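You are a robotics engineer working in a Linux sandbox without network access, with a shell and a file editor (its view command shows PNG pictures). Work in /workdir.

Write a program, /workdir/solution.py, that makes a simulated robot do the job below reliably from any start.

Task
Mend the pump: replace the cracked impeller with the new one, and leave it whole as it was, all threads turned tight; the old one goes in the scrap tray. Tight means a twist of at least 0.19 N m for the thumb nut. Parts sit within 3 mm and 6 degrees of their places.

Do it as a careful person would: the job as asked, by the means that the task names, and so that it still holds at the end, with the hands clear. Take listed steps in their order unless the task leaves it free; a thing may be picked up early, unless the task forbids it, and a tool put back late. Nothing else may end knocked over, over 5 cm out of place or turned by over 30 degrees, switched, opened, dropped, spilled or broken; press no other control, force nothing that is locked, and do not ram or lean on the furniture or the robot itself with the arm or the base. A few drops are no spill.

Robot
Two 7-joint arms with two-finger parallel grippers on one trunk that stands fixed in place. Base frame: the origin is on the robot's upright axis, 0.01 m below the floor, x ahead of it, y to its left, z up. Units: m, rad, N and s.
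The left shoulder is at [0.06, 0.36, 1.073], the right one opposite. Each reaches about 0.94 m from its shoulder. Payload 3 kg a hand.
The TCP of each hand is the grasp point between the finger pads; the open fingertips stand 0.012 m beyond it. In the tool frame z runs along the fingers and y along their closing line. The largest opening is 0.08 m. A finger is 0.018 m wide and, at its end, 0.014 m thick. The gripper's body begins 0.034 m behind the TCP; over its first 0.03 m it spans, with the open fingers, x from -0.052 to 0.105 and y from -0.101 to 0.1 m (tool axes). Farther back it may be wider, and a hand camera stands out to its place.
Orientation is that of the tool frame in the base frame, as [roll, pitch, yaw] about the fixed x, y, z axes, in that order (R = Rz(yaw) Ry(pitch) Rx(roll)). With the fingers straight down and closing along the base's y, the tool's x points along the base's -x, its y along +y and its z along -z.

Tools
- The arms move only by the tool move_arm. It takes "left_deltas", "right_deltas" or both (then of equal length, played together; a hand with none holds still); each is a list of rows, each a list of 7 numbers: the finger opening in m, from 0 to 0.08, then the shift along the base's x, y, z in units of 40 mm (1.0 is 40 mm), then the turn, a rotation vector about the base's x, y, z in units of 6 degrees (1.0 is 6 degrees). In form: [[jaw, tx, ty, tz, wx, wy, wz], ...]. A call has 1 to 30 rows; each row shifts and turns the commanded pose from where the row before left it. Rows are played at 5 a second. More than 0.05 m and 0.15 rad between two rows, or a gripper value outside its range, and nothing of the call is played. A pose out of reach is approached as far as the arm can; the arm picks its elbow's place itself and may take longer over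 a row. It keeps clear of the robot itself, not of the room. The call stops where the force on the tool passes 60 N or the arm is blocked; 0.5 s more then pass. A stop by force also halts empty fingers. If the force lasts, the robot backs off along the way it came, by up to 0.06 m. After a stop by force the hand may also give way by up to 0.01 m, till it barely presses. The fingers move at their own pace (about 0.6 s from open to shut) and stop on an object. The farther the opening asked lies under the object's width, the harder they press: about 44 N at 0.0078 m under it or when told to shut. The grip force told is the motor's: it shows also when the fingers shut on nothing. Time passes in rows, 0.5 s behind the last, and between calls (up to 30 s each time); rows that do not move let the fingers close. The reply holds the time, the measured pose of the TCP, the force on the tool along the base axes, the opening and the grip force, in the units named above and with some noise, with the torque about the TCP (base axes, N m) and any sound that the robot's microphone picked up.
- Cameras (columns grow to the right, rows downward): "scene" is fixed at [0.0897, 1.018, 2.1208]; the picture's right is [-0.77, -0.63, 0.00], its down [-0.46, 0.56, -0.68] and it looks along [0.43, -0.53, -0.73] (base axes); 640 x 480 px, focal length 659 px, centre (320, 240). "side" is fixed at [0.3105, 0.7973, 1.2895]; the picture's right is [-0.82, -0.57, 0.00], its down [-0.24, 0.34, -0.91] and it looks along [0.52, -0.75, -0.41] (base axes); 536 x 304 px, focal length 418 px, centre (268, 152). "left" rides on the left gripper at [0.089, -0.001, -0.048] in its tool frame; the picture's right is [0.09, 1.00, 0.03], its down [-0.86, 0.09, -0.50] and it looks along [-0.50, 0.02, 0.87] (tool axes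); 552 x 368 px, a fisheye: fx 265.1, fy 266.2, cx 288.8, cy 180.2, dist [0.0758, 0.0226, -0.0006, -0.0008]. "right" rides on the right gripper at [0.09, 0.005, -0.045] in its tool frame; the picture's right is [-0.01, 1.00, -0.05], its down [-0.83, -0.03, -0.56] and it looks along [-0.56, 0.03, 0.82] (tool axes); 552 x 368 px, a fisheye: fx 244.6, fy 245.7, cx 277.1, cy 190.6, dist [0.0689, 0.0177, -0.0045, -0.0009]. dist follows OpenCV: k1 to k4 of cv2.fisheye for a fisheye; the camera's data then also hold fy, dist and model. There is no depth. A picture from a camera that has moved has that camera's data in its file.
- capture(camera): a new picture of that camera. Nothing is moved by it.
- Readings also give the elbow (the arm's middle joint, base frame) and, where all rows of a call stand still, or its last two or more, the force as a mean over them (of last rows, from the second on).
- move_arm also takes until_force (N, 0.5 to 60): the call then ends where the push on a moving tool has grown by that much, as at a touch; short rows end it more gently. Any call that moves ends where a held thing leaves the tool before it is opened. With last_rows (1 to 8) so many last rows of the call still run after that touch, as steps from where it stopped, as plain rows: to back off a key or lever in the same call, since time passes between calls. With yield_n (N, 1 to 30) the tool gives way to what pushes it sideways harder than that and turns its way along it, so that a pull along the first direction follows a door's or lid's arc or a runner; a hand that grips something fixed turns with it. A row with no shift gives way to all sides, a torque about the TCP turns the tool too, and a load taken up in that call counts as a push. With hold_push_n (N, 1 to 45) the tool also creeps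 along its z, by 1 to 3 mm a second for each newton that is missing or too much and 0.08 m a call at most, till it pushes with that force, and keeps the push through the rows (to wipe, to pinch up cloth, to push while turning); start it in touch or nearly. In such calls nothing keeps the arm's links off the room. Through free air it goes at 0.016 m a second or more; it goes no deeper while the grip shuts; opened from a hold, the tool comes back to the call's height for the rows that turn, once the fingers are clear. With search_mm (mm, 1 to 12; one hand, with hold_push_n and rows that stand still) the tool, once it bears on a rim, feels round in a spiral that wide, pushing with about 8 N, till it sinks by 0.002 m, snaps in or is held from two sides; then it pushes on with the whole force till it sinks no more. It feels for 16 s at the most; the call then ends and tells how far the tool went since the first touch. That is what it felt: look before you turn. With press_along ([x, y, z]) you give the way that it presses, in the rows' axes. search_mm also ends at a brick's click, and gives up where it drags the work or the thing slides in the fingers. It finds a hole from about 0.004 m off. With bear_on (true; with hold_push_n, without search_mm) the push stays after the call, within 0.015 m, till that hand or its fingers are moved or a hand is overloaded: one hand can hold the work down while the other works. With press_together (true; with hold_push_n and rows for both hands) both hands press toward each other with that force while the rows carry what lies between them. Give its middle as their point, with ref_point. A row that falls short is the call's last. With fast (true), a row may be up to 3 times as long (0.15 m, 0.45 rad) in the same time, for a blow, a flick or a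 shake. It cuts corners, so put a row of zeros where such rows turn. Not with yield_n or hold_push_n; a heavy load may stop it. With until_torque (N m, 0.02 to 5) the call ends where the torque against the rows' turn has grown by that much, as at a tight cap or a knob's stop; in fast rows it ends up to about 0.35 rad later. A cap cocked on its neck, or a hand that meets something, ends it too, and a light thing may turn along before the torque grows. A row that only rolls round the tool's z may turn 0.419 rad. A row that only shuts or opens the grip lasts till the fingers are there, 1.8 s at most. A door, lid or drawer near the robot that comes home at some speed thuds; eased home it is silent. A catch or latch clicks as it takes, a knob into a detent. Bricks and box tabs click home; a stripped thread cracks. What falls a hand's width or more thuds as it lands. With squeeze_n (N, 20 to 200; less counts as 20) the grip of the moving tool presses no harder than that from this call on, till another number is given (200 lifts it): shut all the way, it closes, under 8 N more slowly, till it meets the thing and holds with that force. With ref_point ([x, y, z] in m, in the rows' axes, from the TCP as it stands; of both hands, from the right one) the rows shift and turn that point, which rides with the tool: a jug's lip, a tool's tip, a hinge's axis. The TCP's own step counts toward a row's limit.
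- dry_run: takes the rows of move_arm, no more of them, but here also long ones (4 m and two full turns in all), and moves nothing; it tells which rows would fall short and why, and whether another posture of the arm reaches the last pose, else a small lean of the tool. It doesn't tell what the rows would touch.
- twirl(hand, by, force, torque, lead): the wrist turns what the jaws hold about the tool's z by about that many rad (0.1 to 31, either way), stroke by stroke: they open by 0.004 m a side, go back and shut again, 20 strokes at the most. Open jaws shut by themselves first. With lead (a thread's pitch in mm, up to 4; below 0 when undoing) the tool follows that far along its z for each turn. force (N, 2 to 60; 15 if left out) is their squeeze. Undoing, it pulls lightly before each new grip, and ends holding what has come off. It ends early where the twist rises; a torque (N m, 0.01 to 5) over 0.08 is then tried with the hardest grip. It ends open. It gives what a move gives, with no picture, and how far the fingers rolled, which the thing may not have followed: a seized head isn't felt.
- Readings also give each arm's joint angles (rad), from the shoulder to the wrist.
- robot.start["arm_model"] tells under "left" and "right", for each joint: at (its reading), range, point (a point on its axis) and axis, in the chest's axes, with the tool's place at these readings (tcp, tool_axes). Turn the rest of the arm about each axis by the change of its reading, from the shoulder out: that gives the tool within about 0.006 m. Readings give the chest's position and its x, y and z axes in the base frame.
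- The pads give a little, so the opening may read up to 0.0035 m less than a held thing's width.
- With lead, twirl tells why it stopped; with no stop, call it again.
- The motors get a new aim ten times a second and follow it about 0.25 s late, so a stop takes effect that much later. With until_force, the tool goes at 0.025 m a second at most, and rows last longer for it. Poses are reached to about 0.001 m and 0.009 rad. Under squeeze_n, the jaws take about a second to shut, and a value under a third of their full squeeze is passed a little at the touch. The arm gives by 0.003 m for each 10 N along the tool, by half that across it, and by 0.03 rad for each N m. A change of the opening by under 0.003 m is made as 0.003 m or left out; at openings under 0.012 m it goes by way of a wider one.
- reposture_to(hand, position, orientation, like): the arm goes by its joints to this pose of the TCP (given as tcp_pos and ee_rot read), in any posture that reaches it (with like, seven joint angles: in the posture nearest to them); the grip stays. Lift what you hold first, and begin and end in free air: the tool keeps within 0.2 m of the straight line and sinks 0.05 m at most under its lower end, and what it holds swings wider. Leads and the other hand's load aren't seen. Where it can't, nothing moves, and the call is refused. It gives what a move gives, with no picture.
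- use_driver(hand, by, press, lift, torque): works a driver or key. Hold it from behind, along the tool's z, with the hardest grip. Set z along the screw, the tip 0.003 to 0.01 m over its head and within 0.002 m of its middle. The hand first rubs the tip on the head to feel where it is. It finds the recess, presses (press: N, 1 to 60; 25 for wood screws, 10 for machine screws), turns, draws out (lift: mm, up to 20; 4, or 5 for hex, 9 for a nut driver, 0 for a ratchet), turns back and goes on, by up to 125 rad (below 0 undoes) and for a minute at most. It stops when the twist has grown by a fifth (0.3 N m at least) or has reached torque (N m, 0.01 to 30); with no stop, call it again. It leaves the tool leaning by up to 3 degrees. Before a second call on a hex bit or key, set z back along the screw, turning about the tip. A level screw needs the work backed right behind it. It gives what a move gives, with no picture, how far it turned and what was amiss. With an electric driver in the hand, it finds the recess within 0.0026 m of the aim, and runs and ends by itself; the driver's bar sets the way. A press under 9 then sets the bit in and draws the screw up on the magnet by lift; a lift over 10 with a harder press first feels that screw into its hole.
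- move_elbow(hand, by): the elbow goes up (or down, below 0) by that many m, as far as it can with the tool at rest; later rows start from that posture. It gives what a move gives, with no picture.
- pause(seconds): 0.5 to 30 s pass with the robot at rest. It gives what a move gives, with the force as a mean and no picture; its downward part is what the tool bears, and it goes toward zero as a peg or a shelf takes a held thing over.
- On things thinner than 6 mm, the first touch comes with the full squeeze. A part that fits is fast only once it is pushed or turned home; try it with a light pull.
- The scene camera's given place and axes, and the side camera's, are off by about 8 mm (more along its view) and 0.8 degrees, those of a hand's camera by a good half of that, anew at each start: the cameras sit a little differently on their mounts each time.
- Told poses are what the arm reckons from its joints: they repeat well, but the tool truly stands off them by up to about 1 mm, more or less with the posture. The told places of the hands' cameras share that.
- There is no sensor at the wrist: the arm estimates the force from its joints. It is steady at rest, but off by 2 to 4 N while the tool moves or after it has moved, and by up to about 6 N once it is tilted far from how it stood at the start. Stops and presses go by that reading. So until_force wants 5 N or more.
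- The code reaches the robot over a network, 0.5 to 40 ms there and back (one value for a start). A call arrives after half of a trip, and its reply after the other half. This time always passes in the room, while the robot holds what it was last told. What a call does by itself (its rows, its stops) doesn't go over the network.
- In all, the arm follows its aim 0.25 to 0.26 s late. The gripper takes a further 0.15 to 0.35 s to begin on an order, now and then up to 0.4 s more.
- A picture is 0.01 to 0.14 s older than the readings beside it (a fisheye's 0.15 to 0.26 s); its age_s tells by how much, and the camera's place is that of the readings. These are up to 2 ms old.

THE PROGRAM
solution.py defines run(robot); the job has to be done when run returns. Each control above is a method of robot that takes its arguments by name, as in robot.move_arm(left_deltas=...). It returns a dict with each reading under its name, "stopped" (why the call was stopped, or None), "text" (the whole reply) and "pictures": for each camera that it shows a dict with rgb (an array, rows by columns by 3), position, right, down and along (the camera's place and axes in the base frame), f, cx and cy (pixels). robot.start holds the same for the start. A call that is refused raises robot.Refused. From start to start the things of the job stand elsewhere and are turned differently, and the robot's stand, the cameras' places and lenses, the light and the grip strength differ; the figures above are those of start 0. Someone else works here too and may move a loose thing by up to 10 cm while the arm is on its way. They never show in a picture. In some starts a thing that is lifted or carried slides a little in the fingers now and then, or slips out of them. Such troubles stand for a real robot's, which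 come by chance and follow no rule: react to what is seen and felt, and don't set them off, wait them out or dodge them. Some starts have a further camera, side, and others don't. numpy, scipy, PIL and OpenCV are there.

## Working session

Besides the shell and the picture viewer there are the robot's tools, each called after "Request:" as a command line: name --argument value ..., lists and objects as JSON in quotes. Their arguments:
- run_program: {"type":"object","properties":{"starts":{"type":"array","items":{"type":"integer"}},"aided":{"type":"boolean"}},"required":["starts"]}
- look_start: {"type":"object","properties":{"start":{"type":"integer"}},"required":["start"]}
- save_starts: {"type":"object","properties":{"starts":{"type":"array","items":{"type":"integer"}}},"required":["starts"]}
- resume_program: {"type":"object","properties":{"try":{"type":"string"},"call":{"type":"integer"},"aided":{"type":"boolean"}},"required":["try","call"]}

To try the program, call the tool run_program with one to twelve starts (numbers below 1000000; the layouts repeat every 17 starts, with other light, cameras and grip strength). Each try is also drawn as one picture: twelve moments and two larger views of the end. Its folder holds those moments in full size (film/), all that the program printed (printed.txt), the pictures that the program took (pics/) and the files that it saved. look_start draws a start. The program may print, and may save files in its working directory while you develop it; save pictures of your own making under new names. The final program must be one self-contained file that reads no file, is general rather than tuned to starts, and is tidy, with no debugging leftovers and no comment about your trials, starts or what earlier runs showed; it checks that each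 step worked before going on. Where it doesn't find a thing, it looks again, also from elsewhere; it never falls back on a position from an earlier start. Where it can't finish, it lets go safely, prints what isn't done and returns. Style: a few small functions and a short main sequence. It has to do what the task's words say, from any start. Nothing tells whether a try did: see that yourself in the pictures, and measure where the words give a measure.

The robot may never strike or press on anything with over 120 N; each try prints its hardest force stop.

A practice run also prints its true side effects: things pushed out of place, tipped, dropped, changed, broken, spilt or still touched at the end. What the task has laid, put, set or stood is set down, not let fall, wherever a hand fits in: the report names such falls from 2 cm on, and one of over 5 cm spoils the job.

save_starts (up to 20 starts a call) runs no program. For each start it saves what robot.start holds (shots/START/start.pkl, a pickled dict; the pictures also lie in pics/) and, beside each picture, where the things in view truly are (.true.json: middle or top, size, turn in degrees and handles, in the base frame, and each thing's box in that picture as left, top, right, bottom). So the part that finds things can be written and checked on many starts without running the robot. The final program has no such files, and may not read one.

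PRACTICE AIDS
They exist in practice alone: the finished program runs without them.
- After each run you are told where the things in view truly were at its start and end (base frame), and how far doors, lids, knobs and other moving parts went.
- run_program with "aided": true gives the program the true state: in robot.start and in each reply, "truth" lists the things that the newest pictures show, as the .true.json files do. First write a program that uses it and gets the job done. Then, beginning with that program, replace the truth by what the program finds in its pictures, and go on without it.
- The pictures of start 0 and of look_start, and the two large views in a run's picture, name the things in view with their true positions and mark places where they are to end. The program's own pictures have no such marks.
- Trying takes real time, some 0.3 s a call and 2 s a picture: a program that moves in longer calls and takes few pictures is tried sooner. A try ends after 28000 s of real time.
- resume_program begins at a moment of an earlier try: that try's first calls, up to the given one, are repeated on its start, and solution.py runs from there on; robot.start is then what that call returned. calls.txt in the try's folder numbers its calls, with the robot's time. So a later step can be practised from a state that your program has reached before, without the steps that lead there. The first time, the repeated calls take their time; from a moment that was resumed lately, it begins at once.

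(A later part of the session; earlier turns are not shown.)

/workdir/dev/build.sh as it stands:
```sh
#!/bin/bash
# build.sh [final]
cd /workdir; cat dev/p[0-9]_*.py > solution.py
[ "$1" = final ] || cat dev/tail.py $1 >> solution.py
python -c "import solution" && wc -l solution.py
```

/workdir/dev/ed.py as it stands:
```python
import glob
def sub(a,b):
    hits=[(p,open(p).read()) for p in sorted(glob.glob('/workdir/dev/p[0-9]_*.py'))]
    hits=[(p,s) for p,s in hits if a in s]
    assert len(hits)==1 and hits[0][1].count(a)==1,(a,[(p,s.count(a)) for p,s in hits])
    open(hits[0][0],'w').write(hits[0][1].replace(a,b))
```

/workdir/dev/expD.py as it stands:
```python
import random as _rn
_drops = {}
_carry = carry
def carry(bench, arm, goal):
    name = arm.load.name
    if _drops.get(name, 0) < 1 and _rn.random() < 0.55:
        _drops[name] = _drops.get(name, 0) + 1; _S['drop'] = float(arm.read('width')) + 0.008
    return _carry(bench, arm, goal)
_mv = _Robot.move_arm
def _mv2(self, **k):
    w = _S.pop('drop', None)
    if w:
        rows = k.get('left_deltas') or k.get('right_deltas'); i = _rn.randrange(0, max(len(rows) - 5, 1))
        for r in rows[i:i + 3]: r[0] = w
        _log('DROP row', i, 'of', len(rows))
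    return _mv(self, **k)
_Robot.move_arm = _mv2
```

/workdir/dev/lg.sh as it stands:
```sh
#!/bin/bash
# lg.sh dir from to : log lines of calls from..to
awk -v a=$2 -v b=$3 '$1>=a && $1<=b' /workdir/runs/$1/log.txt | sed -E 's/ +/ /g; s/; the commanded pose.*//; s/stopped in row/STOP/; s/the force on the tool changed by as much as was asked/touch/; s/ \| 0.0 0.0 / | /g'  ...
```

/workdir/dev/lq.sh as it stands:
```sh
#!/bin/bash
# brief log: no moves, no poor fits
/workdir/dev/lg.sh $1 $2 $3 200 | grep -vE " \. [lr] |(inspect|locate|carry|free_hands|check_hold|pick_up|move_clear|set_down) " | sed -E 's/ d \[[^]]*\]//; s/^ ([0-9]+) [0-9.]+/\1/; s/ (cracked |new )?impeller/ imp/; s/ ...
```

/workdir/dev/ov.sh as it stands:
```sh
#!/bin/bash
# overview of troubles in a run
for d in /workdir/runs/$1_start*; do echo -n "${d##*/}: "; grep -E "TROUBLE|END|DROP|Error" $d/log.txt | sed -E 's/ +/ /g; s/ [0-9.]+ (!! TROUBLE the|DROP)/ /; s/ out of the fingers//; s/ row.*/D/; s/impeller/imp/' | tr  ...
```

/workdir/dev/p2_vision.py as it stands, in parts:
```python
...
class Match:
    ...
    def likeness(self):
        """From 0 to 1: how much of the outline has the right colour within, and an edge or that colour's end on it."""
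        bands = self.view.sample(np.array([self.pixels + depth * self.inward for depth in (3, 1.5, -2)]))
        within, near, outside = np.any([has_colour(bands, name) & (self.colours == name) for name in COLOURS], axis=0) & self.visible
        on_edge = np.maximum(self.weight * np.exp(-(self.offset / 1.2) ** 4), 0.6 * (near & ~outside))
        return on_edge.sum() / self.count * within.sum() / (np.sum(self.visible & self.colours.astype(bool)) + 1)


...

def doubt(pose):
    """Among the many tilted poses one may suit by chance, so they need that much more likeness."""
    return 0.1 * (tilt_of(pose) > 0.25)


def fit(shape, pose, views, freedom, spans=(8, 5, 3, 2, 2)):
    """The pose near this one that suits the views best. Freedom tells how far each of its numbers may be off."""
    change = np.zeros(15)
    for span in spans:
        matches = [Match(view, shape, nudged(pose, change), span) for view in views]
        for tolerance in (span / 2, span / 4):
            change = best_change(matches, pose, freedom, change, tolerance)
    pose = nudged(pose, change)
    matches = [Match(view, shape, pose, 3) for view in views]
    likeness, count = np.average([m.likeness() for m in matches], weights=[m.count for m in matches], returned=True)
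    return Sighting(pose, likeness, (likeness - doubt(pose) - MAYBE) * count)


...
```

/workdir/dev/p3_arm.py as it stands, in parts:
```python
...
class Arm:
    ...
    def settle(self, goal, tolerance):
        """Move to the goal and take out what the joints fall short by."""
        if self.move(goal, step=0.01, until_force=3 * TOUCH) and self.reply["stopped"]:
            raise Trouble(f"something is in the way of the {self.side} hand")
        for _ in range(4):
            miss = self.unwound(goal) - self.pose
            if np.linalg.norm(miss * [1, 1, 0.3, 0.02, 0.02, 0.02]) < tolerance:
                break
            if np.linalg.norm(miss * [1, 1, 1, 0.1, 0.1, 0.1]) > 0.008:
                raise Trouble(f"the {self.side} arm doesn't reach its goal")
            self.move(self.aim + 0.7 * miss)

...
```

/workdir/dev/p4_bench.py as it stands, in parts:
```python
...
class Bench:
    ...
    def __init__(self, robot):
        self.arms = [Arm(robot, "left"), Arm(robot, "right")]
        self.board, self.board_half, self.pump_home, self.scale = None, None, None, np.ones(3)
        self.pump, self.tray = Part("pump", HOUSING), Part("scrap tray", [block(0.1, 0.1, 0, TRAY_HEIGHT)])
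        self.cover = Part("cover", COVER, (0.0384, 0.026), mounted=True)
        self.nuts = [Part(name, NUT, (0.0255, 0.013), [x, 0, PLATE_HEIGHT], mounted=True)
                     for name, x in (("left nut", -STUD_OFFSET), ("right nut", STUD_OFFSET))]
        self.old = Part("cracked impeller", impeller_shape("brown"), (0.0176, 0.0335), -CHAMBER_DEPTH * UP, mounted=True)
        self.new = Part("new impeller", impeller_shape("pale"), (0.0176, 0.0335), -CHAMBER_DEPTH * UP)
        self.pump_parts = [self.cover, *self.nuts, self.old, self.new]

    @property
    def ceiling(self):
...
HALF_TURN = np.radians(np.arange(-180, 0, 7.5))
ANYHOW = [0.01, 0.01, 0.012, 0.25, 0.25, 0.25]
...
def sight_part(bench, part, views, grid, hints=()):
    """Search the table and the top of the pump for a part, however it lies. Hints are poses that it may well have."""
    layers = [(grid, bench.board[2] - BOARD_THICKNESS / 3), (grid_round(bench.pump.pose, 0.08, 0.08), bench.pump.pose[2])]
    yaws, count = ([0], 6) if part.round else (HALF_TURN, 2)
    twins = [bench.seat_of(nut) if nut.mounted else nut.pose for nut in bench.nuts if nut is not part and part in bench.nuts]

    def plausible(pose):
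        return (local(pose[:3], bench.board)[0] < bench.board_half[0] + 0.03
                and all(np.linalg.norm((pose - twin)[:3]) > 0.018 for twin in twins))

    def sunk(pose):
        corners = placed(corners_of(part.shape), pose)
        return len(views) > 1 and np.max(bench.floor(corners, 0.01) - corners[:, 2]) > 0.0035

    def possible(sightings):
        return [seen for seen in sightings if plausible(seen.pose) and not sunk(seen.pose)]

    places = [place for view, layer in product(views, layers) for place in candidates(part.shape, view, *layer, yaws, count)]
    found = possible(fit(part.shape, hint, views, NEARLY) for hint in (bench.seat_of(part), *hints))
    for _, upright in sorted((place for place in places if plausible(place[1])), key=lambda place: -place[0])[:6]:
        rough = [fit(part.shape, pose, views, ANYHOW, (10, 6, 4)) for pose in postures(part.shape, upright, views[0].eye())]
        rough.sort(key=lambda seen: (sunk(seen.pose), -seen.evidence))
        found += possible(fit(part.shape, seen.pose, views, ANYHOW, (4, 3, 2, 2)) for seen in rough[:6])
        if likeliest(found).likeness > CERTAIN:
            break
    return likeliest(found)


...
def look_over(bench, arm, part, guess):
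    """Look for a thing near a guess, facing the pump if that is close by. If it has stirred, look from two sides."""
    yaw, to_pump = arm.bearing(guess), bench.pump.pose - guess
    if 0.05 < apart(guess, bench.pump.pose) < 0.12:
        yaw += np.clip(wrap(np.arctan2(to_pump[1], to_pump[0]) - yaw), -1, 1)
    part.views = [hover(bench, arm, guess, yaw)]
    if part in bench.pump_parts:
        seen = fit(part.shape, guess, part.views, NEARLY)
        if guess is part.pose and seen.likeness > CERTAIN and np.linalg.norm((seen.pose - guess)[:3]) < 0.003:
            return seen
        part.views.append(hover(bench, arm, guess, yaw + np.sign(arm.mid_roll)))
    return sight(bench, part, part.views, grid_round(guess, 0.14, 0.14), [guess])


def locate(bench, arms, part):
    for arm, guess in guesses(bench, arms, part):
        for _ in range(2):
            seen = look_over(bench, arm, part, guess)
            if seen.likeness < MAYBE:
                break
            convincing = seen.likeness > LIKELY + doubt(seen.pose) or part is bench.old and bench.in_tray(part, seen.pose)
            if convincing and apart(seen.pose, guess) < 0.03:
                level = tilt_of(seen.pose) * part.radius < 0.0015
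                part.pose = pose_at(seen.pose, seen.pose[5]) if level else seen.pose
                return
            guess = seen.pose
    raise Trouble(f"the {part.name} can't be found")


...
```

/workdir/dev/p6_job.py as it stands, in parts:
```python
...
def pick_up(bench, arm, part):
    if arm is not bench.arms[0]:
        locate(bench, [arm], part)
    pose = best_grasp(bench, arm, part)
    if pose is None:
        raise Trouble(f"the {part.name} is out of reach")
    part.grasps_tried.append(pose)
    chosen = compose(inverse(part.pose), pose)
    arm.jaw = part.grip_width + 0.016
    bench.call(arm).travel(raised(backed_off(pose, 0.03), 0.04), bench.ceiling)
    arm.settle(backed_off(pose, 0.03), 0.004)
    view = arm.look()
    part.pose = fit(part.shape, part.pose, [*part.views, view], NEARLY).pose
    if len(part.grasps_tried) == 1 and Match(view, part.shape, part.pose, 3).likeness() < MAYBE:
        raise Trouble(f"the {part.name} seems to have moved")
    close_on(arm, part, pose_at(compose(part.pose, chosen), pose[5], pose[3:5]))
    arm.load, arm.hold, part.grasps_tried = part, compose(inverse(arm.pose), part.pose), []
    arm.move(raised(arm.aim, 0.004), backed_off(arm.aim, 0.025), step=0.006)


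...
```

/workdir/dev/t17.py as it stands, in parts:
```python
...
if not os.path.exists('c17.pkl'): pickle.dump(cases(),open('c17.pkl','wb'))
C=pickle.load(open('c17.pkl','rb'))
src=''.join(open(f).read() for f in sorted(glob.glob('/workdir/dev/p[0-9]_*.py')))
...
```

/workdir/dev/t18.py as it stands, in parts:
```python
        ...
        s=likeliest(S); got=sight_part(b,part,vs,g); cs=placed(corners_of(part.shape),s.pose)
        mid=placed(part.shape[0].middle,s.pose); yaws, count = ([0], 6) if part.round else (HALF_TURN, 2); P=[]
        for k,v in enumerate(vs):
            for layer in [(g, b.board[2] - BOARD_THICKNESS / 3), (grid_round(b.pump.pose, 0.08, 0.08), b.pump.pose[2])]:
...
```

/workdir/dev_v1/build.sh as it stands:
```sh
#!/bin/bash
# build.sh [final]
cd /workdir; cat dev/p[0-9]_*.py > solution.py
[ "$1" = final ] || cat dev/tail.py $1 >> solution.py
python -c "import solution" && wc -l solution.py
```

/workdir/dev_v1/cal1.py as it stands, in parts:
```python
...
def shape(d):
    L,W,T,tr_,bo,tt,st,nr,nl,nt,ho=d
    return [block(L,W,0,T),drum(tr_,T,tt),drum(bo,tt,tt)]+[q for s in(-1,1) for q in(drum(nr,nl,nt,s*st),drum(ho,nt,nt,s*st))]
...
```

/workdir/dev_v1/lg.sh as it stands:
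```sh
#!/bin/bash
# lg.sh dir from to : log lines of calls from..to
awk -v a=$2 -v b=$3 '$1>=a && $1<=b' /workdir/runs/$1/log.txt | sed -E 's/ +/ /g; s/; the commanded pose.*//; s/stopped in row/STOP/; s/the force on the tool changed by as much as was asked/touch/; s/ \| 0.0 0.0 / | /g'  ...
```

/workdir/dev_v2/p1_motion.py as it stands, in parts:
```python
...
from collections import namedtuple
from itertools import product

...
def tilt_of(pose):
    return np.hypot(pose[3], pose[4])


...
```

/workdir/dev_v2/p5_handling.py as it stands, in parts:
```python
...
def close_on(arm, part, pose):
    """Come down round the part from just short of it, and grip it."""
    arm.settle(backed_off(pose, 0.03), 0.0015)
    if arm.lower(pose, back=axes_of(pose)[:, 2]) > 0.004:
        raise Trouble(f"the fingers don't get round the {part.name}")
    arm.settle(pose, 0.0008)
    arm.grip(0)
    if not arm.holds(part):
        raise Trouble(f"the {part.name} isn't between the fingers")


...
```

```bash
cd /workdir/dev && cat t17.out
```

```text
118 of 136 cpu 683 nut:17/11:86@44~ nut:17/11:88@44~ new:17/12:8h@11 nut:17/2:29h@90 nut:17/2:143@90~ nut:17/2:145h@90 nut:17/2:148h@90 cra:17/5:38h@125 nut:17/9:93@90~ nut:17/9:95h@90 cra:21/12:43@128 cra:21/12:46@128 new:21/211:8h@0 new:21/211:13h@0 new:21/223:8h@0 cov:21/223:75h@123 cov:21/223:92@123 nut:21/9:87@180~
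119 of 136 cpu 718 nut:17/11:86@44~ nut:17/11:88@44~ new:17/12:8h@11 nut:17/2:29h@90 nut:17/2:143@90~ nut:17/2:145h@90 nut:17/2:148h@90 cra:17/5:38h@125 nut:17/9:93@90~ nut:17/9:95h@90 cra:21/12:43@128 cra:21/12:46@128 new:21/211:8h@0 new:21/211:13h@0 new:21/223:8h@0 cov:21/223:75h@123 nut:21/9:87@180~
```

```bash
cd /workdir/dev && python - <<'E'
from ed import sub
sub('''        rough = [fit(part.shape, pose, views, ANYHOW, (10, 6, 4)) for pose''','''        rough = [fit(part.shape, pose, views, ANYHOW, spans) for pose''')
sub('''    yaws, count = ([0], 6) if part.round else (HALF_TURN, 2)
''','''    yaws, spans = [0] if part.round else HALF_TURN, np.geomspace(620 * part.radius, 4, 4)
''')
sub('*layer, yaws, count)]','*layer, yaws, 6)]')
E
sed -i "s/^C=pickle.load(open('c17.pkl','rb'))/C=[c for c in pickle.load(open('c17.pkl','rb')) if os.environ.get('W','') in c[1]]/" t17.py
export OMP_NUM_THREADS=1 W=nut; python t17.py; python t17.py 'layers = [(grid, bench.board[2] - BOARD_THICKNESS / 3),' 'layers = [(grid, bench.floor(grid)[..., None]),' 'pose_at(grid[row, column] + level * UP' 'pose_at((grid + level * UP)[row, column]';  python t17.py 'views, ANYHOW, spans' 'views, [.01,.01,.012,.08,.08,.08], spans' 'range(0, 360, 45)' 'range(0, 360, 30)'
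```

```text
37 of 46 cpu 145 nut:17/11:86@44~ nut:17/11:88@44~ nut:17/2:29h@90 nut:17/2:143@90~ nut:17/2:145h@90 nut:17/2:148h@90 nut:17/9:93@90~ nut:17/9:95h@90 nut:21/9:87@180~
38 of 46 cpu 162 nut:17/11:86@44~ nut:17/11:88@44~ nut:17/2:29h@90 nut:17/2:143@90~ nut:17/2:145h@90 nut:17/2:148h@90 nut:17/9:17@180~ nut:17/9:95h@90
38 of 46 cpu 197 nut:17/11:86@44~ nut:17/11:88@44~ nut:17/2:143@90~ nut:17/2:148h@90 nut:17/9:93@90~ nut:17/9:95h@90 nut:19/107:52@180~ nut:21/291:20@90~
```

```bash
cd /workdir/dev && python - <<'E'
from ed import sub
sub('''def doubt(pose):
    """Among the many tilted poses one may suit by chance, so they need that much more likeness."""
    return 0.1 * (tilt_of(pose) > 0.25)''','''def doubt(shape, pose):
    """Much is pale, and among the many tilted poses one may suit by chance; it needs that much more likeness."""
    return 0.1 * (shape[0].colour == "pale" and tilt_of(pose) > 0.25)''')
sub('likeness - doubt(pose) -','likeness - doubt(shape, pose) -')
sub('doubt(seen.pose)','doubt(part.shape, seen.pose)')
sub('yaw + np.sign(arm.mid_roll)))','yaw + np.sign(arm.mid_roll) * next(bench.side_steps)))')
sub('from itertools import product','from itertools import cycle, product')
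sub('''        self.pump_parts = [self.cover, *self.nuts, self.old, self.new]
''','''        self.pump_parts = [self.cover, *self.nuts, self.old, self.new]
        self.side_steps = cycle([1.0, 1.4, 0.7, 1.2, -0.6])
''')
E
cd ..; dev/build.sh dev/expD.py
```

```text
1427 solution.py
```

Request:
run_program --starts '[211,223,240,1,4,6,8,13,14,16,3,12]' --aided true

```text
start 211: the program ran to its end; ended at 3748 s after 1173 calls; force stops 0; side effects: dp worn was dropped, not set down; picture: runs/022_start211/film.png
truly, at the start (base frame, m): drain pump middle [0.794, 0.323, 0.802], turned -101.0 degrees; new impeller middle [0.653, 0.006, 0.76], turned -162.0 degrees; pump cover middle [0.788, 0.324, 0.853], turned -101.0 degrees; thumb nut middle [0.799, 0.38, 0.848], turned -101.0 degrees; thumb nut middle [0.778, 0.269, 0.848], turned -101.0 degrees; scrap tray top [0.831, 0.13, 0.756], turned 15.0 degrees
truly, at the end (base frame, m): drain pump middle [0.793, 0.325, 0.802], turned -98.0 degrees; new impeller middle [0.787, 0.326, 0.831], turned -121.0 degrees; pump cover middle [0.789, 0.326, 0.853], turned -98.0 degrees; thumb nut middle [0.672, 0.343, 0.76], turned 91.0 degrees; thumb nut middle [0.646, 0.273, 0.75], turned -172.0 degrees; cracked impeller middle [0.876, 0.247, 0.77], turned -159.0 degrees; scrap tray top [0.832, 0.13, 0.756], turned 15.0 degrees
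Not done: scrap (cracked impeller), mount (cover), mount (left nut), mount (right nut), put back (pump).

start 223: the program ran to its end; ended at 556 s after 209 calls; force stops 0; side effects: none; picture: runs/022_start223/film.png
truly, at the start (base frame, m): drain pump middle [0.804, 0.262, 0.837], turned -119.0 degrees; new impeller middle [0.655, 0.153, 0.796], turned 49.0 degrees; pump cover middle [0.8, 0.264, 0.886], turned -119.0 degrees; thumb nut middle [0.823, 0.307, 0.881], turned -119.0 degrees; thumb nut middle [0.776, 0.221, 0.881], turned -119.0 degrees; scrap tray top [0.91, 0.036, 0.792], turned 116.0 degrees
truly, at the end (base frame, m): drain pump middle [0.803, 0.262, 0.837], turned -119.0 degrees; new impeller middle [0.655, 0.153, 0.796], turned 49.0 degrees; pump cover middle [0.799, 0.266, 0.886], turned -119.0 degrees; thumb nut middle [0.726, 0.362, 0.796], turned 68.0 degrees; thumb nut middle [0.696, 0.302, 0.796], turned 80.0 degrees; scrap tray top [0.91, 0.036, 0.792], turned 116.0 degrees
Not done: put aside (cover), scrap (cracked impeller), mount (new impeller), mount (cover), mount (left nut), mount (right nut), put back (pump).

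start 240: the program ran to its end; ended at 1120 s after 598 calls; force stops 0; side effects: none; picture: runs/022_start240/film.png
truly, at the start (base frame, m): drain pump middle [0.804, 0.262, 0.837], turned -119.0 degrees; new impeller middle [0.655, 0.154, 0.796], turned 49.0 degrees; pump cover middle [0.8, 0.265, 0.886], turned -119.0 degrees; thumb nut middle [0.823, 0.308, 0.881], turned -119.0 degrees; thumb nut middle [0.776, 0.222, 0.881], turned -119.0 degrees; scrap tray top [0.91, 0.036, 0.792], turned 116.0 degrees
truly, at the end (base frame, m): drain pump middle [0.804, 0.262, 0.837], turned -117.0 degrees; new impeller middle [0.8, 0.264, 0.864], turned 18.0 degrees; pump cover middle [0.8, 0.264, 0.886], turned -117.0 degrees; thumb nut middle [0.822, 0.308, 0.881], turned 85.0 degrees; thumb nut middle [0.777, 0.221, 0.881], turned 63.0 degrees; cracked impeller middle [0.888, 0.063, 0.81], turned -108.0 degrees; scrap tray top [0.91, 0.036, 0.792], turned 116.0 degrees
The pump is mended.

start 1: the program ran to its end; ended at 736 s after 319 calls; force stops 0; side effects: none; picture: runs/022_start1/film.png
truly, at the start (base frame, m): drain pump middle [0.704, 0.273, 0.847], turned -51.0 degrees; new impeller middle [0.649, 0.066, 0.816], turned 11.0 degrees; pump cover middle [0.7, 0.269, 0.896], turned -51.0 degrees; thumb nut middle [0.667, 0.31, 0.891], turned -51.0 degrees; thumb nut middle [0.732, 0.228, 0.891], turned -51.0 degrees; scrap tray top [0.748, 0.051, 0.802], turned -86.0 degrees; scrap tray middle [0.748, 0.051, 0.811], turned -86.0 degrees; blue work board middle [0.676, 0.241, 0.794], turned -80.0 degrees
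truly, at the end (base frame, m): drain pump middle [0.703, 0.273, 0.847], turned -51.0 degrees; new impeller middle [0.699, 0.269, 0.875], turned 118.0 degrees; pump cover middle [0.585, 0.203, 0.817], turned -49.0 degrees; thumb nut middle [0.631, 0.396, 0.806], turned -74.0 degrees; thumb nut middle [0.551, 0.114, 0.797], turned -36.0 degrees; cracked impeller middle [0.748, 0.067, 0.82], turned -101.0 degrees; scrap tray top [0.749, 0.051, 0.802], turned -86.0 degrees
Not done: mount (cover), mount (left nut), mount (right nut), put back (pump).

start 4: the program ran to its end; ended at 1647 s after 927 calls; force stops 0; side effects: none; picture: runs/022_start4/film.png
truly, at the start (base frame, m): drain pump middle [0.793, 0.087, 0.828], turned -70.0 degrees; new impeller middle [0.745, -0.125, 0.796], turned 33.0 degrees; pump cover middle [0.788, 0.085, 0.878], turned -70.0 degrees; thumb nut middle [0.77, 0.133, 0.873], turned -70.0 degrees; thumb nut middle [0.805, 0.038, 0.873], turned -70.0 degrees; scrap tray top [0.841, -0.166, 0.782], turned -92.0 degrees; scrap tray middle [0.841, -0.166, 0.79], turned -92.0 degrees
truly, at the end (base frame, m): drain pump middle [0.792, 0.086, 0.828], turned -70.0 degrees; new impeller middle [0.787, 0.085, 0.856], turned 85.0 degrees; pump cover middle [0.787, 0.085, 0.878], turned -70.0 degrees; thumb nut middle [0.769, 0.132, 0.873], turned -5.0 degrees; thumb nut middle [0.804, 0.037, 0.873], turned 148.0 degrees; cracked impeller middle [0.832, -0.191, 0.8], turned -108.0 degrees; scrap tray top [0.841, -0.166, 0.782], turned -92.0 degrees
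The pump is mended.

start 6: the program ran to its end; ended at 1037 s after 532 calls; force stops 0; side effects: none; picture: runs/022_start6/film.png
truly, at the start (base frame, m): drain pump middle [0.778, 0.219, 0.802], turned -114.0 degrees; new impeller middle [0.773, 0.007, 0.77], turned -2.0 degrees; pump cover middle [0.772, 0.221, 0.851], turned -114.0 degrees; thumb nut middle [0.795, 0.271, 0.846], turned -114.0 degrees; thumb nut middle [0.75, 0.171, 0.846], turned -114.0 degrees; scrap tray top [0.884, 0.029, 0.756], turned 85.0 degrees
truly, at the end (base frame, m): drain pump middle [0.776, 0.22, 0.802], turned -114.0 degrees; new impeller middle [0.771, 0.222, 0.829], turned 24.0 degrees; pump cover middle [0.771, 0.221, 0.851], turned -114.0 degrees; thumb nut middle [0.794, 0.272, 0.846], turned 30.0 degrees; thumb nut middle [0.748, 0.172, 0.846], turned 43.0 degrees; cracked impeller middle [0.82, 0.129, 0.77], turned -170.0 degrees; scrap tray top [0.885, 0.029, 0.756], turned 85.0 degrees
Not done: scrap (cracked impeller).

start 8: the program ran to its end; ended at 1178 s after 709 calls; force stops 0; side effects: none; picture: runs/022_start8/film.png
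truly, at the start (base frame, m): drain pump middle [0.787, -0.102, 0.844], turned -65.0 degrees; new impeller middle [0.692, -0.247, 0.812], turned -80.0 degrees; pump cover middle [0.782, -0.105, 0.893], turned -65.0 degrees; thumb nut middle [0.759, -0.055, 0.888], turned -65.0 degrees; thumb nut middle [0.805, -0.155, 0.888], turned -65.0 degrees; scrap tray top [0.812, -0.29, 0.797], turned 50.0 degrees; blue work board middle [0.795, -0.08, 0.789], turned -99.0 degrees
truly, at the end (base frame, m): drain pump middle [0.787, -0.104, 0.844], turned -66.0 degrees; new impeller middle [0.782, -0.106, 0.871], turned -73.0 degrees; pump cover middle [0.783, -0.106, 0.893], turned -66.0 degrees; thumb nut middle [0.76, -0.056, 0.888], turned 1.0 degrees; thumb nut middle [0.804, -0.156, 0.888], turned 45.0 degrees; cracked impeller middle [0.811, -0.291, 0.816], turned -100.0 degrees; scrap tray top [0.813, -0.29, 0.797], turned 50.0 degrees
The pump is mended.

start 13: the program ran to its end; ended at 1199 s after 602 calls; force stops 0; side effects: none; picture: runs/022_start13/film.png
truly, at the start (base frame, m): drain pump middle [0.809, 0.178, 0.785], turned -100.0 degrees; new impeller middle [0.678, -0.023, 0.753], turned 137.0 degrees; pump cover middle [0.803, 0.179, 0.835], turned -100.0 degrees; thumb nut middle [0.813, 0.233, 0.83], turned -100.0 degrees; thumb nut middle [0.794, 0.125, 0.83], turned -100.0 degrees; cracked impeller middle [0.803, 0.179, 0.813], turned -100.0 degrees; scrap tray top [0.838, -0.126, 0.739], turned -128.0 degrees
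truly, at the end (base frame, m): drain pump middle [0.809, 0.179, 0.785], turned -100.0 degrees; new impeller middle [0.804, 0.18, 0.813], turned 157.0 degrees; pump cover middle [0.805, 0.18, 0.835], turned -100.0 degrees; thumb nut middle [0.813, 0.234, 0.83], turned -117.0 degrees; thumb nut middle [0.794, 0.126, 0.83], turned -52.0 degrees; cracked impeller middle [0.819, -0.139, 0.757], turned -129.0 degrees; scrap tray top [0.839, -0.126, 0.739], turned -128.0 degrees
The pump is mended.

start 14: the program ran to its end; ended at 1176 s after 631 calls; force stops 0; side effects: none; picture: runs/022_start14/film.png
truly, at the start (base frame, m): drain pump middle [0.811, 0.096, 0.856], turned -107.0 degrees; new impeller middle [0.76, -0.068, 0.825], turned 68.0 degrees; pump cover middle [0.806, 0.098, 0.905], turned -107.0 degrees; thumb nut middle [0.821, 0.149, 0.9], turned -107.0 degrees; thumb nut middle [0.79, 0.047, 0.9], turned -107.0 degrees; scrap tray top [0.817, -0.188, 0.811], turned -105.0 degrees; scrap tray middle [0.817, -0.188, 0.82], turned -105.0 degrees; blue work board middle [0.77, 0.0, 0.802], turned -98.0 degrees
truly, at the end (base frame, m): drain pump middle [0.81, 0.097, 0.856], turned -107.0 degrees; new impeller middle [0.806, 0.098, 0.883], turned 37.0 degrees; pump cover middle [0.806, 0.098, 0.905], turned -107.0 degrees; thumb nut middle [0.821, 0.149, 0.9], turned -92.0 degrees; thumb nut middle [0.789, 0.048, 0.9], turned 24.0 degrees; cracked impeller middle [0.817, -0.189, 0.829], turned -144.0 degrees; scrap tray top [0.818, -0.188, 0.811], turned -105.0 degrees
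The pump is mended.

start 16: the program ran to its end; ended at 1328 s after 584 calls; force stops 0; side effects: none; picture: runs/022_start16/film.png
truly, at the start (base frame, m): drain pump middle [0.855, 0.247, 0.766], turned -98.0 degrees; new impeller middle [0.722, 0.124, 0.734], turned 91.0 degrees; pump cover middle [0.85, 0.247, 0.817], turned -98.0 degrees; thumb nut middle [0.857, 0.297, 0.812], turned -98.0 degrees; thumb nut middle [0.843, 0.198, 0.812], turned -98.0 degrees; scrap tray top [0.886, -0.064, 0.72], turned -152.0 degrees
truly, at the end (base frame, m): 
Not done: mount (cover), mount (left nut), mount (right nut), put back (pump).

start 3: the program ran to its end; ended at 1464 s after 779 calls; force stops 0; side effects: none; picture: runs/022_start3/film.png
truly, at the start (base frame, m): drain pump middle [0.794, 0.102, 0.865], turned -129.0 degrees; new impeller middle [0.634, 0.001, 0.83], turned -56.0 degrees; pump cover middle [0.79, 0.105, 0.917], turned -129.0 degrees; thumb nut middle [0.824, 0.147, 0.911], turned -129.0 degrees; thumb nut middle [0.756, 0.063, 0.911], turned -129.0 degrees; scrap tray top [0.822, -0.082, 0.817], turned -69.0 degrees; scrap tray middle [0.822, -0.082, 0.826], turned -69.0 degrees
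truly, at the end (base frame, m): drain pump middle [0.794, 0.102, 0.865], turned -129.0 degrees; new impeller middle [0.79, 0.105, 0.894], turned -140.0 degrees; pump cover middle [0.791, 0.104, 0.917], turned -129.0 degrees; thumb nut middle [0.824, 0.147, 0.911], turned -124.0 degrees; thumb nut middle [0.756, 0.063, 0.911], turned 65.0 degrees; cracked impeller middle [0.819, -0.084, 0.836], turned -121.0 degrees; scrap tray top [0.823, -0.083, 0.817], turned -69.0 degrees
The pump is mended.

start 12: the program ran to its end; ended at 979 s after 328 calls; force stops 0; side effects: none; picture: runs/022_start12/film.png
truly, at the start (base frame, m): drain pump middle [0.668, 0.273, 0.862], turned -59.0 degrees; new impeller middle [0.586, 0.038, 0.825], turned 133.0 degrees; pump cover middle [0.662, 0.27, 0.913], turned -59.0 degrees; thumb nut middle [0.633, 0.319, 0.908], turned -59.0 degrees; thumb nut middle [0.692, 0.222, 0.908], turned -59.0 degrees; scrap tray top [0.809, 0.085, 0.815], turned -95.0 degrees; scrap tray middle [0.809, 0.085, 0.824], turned -95.0 degrees; blue work board middle [0.701, 0.246, 0.806], turned -76.0 degrees
truly, at the end (base frame, m): drain pump middle [0.666, 0.273, 0.862], turned -60.0 degrees; new impeller middle [0.661, 0.27, 0.89], turned -146.0 degrees; pump cover middle [0.501, 0.188, 0.829], turned -72.0 degrees; thumb nut middle [0.591, 0.395, 0.819], turned -56.0 degrees; thumb nut middle [0.47, -0.044, 0.809], turned 86.0 degrees; cracked impeller middle [0.805, 0.104, 0.833], turned -79.0 degrees; scrap tray top [0.809, 0.085, 0.815], turned -95.0 degrees
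Not done: mount (cover), mount (left nut), mount (right nut), put back (pump).
```

```bash
cd /workdir; dev/ov.sh 022 | sed -E "s/fingers don't get round the/NOROUND/g; s/can't be found/NF/g; s/something is in the way of the/INWAY/g; s/seems to have moved/MOVED/g; s/ [0-9]+ D;//g"
```

```text
022_start1:  66 left nut slipped; 155 cover slipped; 169 cover is out of reach; 175 cover is out of reach; 192 right nut slipped; 200 cover is out of reach; 206 cover is out of reach; 212 cover is out of reach; 249 new imp slipped; 290 cover is out of reach; 296 cover is out of reach; 302 cover is out of reach; 308 cover is out of reach; 314 cover is out of reach; 319 736.0 END cpu 83;
022_start12:  112 right nut slipped; 209 new imp MOVED; 253 cover slipped; 293 cover is out of reach; 301 cover is out of reach; 309 cover is out of reach; 315 cover is out of reach; 323 cover is out of reach; 328 979.0 END cpu 297;
022_start13:  59 left nut slipped; 158 cracked imp slipped; 183 place for the cracked imp is out of reach; 212 place for the cracked imp is out of reach; 285 cover slipped; 458 right nut slipped; 602 1198.6 END cpu 121;
022_start14:  77 left nut slipped; 182 cracked imp slipped; 631 1176.3 END cpu 78;
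022_start16:  76 left nut slipped; 164 right nut slipped; 240 cracked imp slipped; 265 cracked imp MOVED; 285 place for the cracked imp is out of reach; 310 place for the cracked imp is out of reach; 336 place for the cracked imp is out of reach; 420 new imp slipped; 485 cover slipped; 505 cover slipped; 530 left nut MOVED; 555 cover is out of reach; 561 cover is out of reach; 567 cover is out of reach; 573 cover is out of reach; 579 cover is out of reach; 584 1327.6 END cpu 201;
022_start211:  142 left nut slipped; 222 cracked imp slipped; 238 cracked imp is out of reach; 246 cracked imp is out of reach; 256 cracked imp is out of reach; 264 cracked imp is out of reach; 272 cracked imp is out of reach; 335 new imp MOVED; 409 new imp slipped; 504 new imp MOVED; 575 pump isn't where it was; 651 new imp MOVED; 755 pump isn't where it was; 756 new imp slipped; 784 new imp slipped; 811 pump isn't where it was; 895 new imp MOVED; 951 pump isn't where it was;1000 pump isn't where it was;1006 pump isn't where it was;1038 pump NF;1068 pump NF;1100 pump NF;1134 pump NF;1168 pump NF;1173 3748.0 END cpu 1565;
022_start223:  132 cover slipped; 148 pump NF; 162 pump NF; 176 pump NF; 190 pump NF; 204 pump NF; 209 555.8 END cpu 80;
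022_start240:  105 right nut slipped; 213 cover slipped; 261 left nut slipped; 598 1120.0 END cpu 99;
022_start3:  155 cracked imp slipped; 204 new imp slipped; 289 cover slipped; 331 left nut slipped; 351 left nut slipped; 371 left nut slipped; 395 936.0 !! TROUBLE INWAY left nut; 399 942.1 !! TROUBLE INWAY left nut; 403 946.8 !! TROUBLE INWAY left nut; 404 left nut slipped; 779 1463.8 END cpu 167;
022_start4:  80 left nut slipped; 122 left nut slipped; 206 cover slipped; 232 cracked imp slipped; 314 new imp slipped; 603 right nut slipped; 623 right nut slipped; 927 1647.2 END cpu 140;
022_start6:  60 left nut slipped; 119 cover slipped; 145 cracked imp slipped; 161 cracked imp is out of reach; 169 cracked imp is out of reach; 183 NOROUND cracked imp; 199 NOROUND cracked imp; 215 NOROUND cracked imp; 225 cracked imp is out of reach; 233 cracked imp is out of reach; 241 cracked imp is out of reach; 257 new imp slipped; 532 1037.0 END cpu 88;
022_start8:  111 right nut slipped; 131 NOROUND right nut; 246 left nut slipped; 485 right nut slipped; 709 1177.6 END cpu 50;
```

```bash
cd /workdir; for a in "1 150 170" "12 250 294" "16 482 556"; do set -- $a; echo "== $1"; dev/lq.sh 022_start$1 $2 $3 120 | grep -E "TRUE pump cover|DROP|TROUBLE|best_grasp.*cover|best_landing.*cover|sight_part cover" | uniq | awk '!/sight_part/ || $NF+0>20' | cut -c1-90; done; grep -hE "TRUE pump cover" runs/0{13,17,21,22}_*/log.txt | awk '{print int(($NF+5)/10)*10}' | sort -n | uniq -c | tr '\n' ';'
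```

```text
== 1
154 TRUE pump cover [699. 270. 922.] foot 0.904 yaw -51 tilt 0
154 best_landing left cover -> (0.3078 [461 216 814 | 0 0 39])
154 DROP row 3 of 19
155 !! TROUBLE the cover slipped out of the fingers
161 TRUE pump cover [586. 201. 817.] foot 0.798 yaw -48 tilt 180
165 sight_part cover (v29 v30) ([586 201 837 | 150 99 115] 0.9787 166.7)
169 sight_part cover (v31 v32) ([586 201 836 | -49 172 -99] 0.981 175.4)
169 best_grasp left cover -> None
169 best_grasp right cover -> None
169 !! TROUBLE the cover is out of reach
== 12
252 DROP row 9 of 16
253 !! TROUBLE the cover slipped out of the fingers
257 TRUE pump cover [501. 188. 829.] foot 0.781 yaw -72 tilt 126
289 sight_part cover (v72) ([485 182 841 | -40 121 -71] 0.7346 52.87)
293 sight_part cover (v73 v74) ([485 183 841 | -39 119 -71] 0.6634 89.02)
293 best_grasp left cover -> None
293 best_grasp right cover -> None
293 !! TROUBLE the cover is out of reach
== 16
484 TRUE pump cover [583. 66. 750.] foot 0.731 yaw -97 tilt 0
485 !! TROUBLE the cover slipped out of the fingers
491 TRUE pump cover [583. 62. 725.] foot 0.706 yaw -98 tilt 0
495 sight_part cover (v122 v123) ([584 60 704 | 0 -0 -97] 0.8912 255.4)
495 best_grasp left cover -> [584 60 731 | -7]
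504 TRUE pump cover [583. 62. 750.] foot 0.73 yaw -98 tilt 0
504 DROP row 13 of 22
505 !! TROUBLE the cover slipped out of the fingers
521 sight_part cover (v131 v132) ([618 232 745 | -164 -71 -17] 0.9387 146)
523 sight_part cover (v133) ([618 232 744 | -151 -92 -1] 0.9546 82.07)
527 sight_part cover (v134 v135) ([617 232 745 | -175 -40 -38] 0.9676 168)
527 best_grasp left cover -> None
527 best_grasp right cover -> None
530 !! TROUBLE the nut seems to have moved
538 best_grasp left cover -> None
538 best_grasp right cover -> None
555 best_grasp left cover -> None
555 best_grasp right cover -> None
555 !! TROUBLE the cover is out of reach
    240 0;     20 10;      1 30;      1 120;      5 130;      3 180;
```

```bash
cd /workdir; ls; ls dev; wc -l dev/p*.py; cat dev/build.sh
```

```text
dev
dev_v1
dev_v2
pics
runs
shots
solution.py
start0
v
base.py
bias.py
build.sh
c12.pkl
c17.pkl
cal1.pkl
cal1.py
cal2.py
ed.py
expA.py
expB.py
expC.py
expD.py
expE.py
ins.py
lg.sh
lib.py
light.py
list.py
lq.sh
mont.py
mounts.pkl
ov.sh
p1_motion.py
p2_vision.py
p3_arm.py
p4_bench.py
p5_handling.py
p6_job.py
pull.py
sa.py
st.py
stats.py
sv.py
t1.py
t10.py
t11.py
t12.py
t13.py
t14.py
t15.py
t16.py
t17.out
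t17.py
t18.py
t2.py
t3.py
t4.py
t5.py
t6.py
t7.py
t8.py
t9.py
tail.py
tz.sh
tz2.sh
   92 dev/p1_motion.py
  267 dev/p2_vision.py
  133 dev/p3_arm.py
  347 dev/p4_bench.py
  190 dev/p5_handling.py
  297 dev/p6_job.py
   15 dev/pull.py
 1341 total
#!/bin/bash
# build.sh [final]
cd /workdir; cat dev/p[0-9]_*.py > solution.py
[ "$1" = final ] || cat dev/tail.py $1 >> solution.py
python -c "import solution" && wc -l solution.py
```

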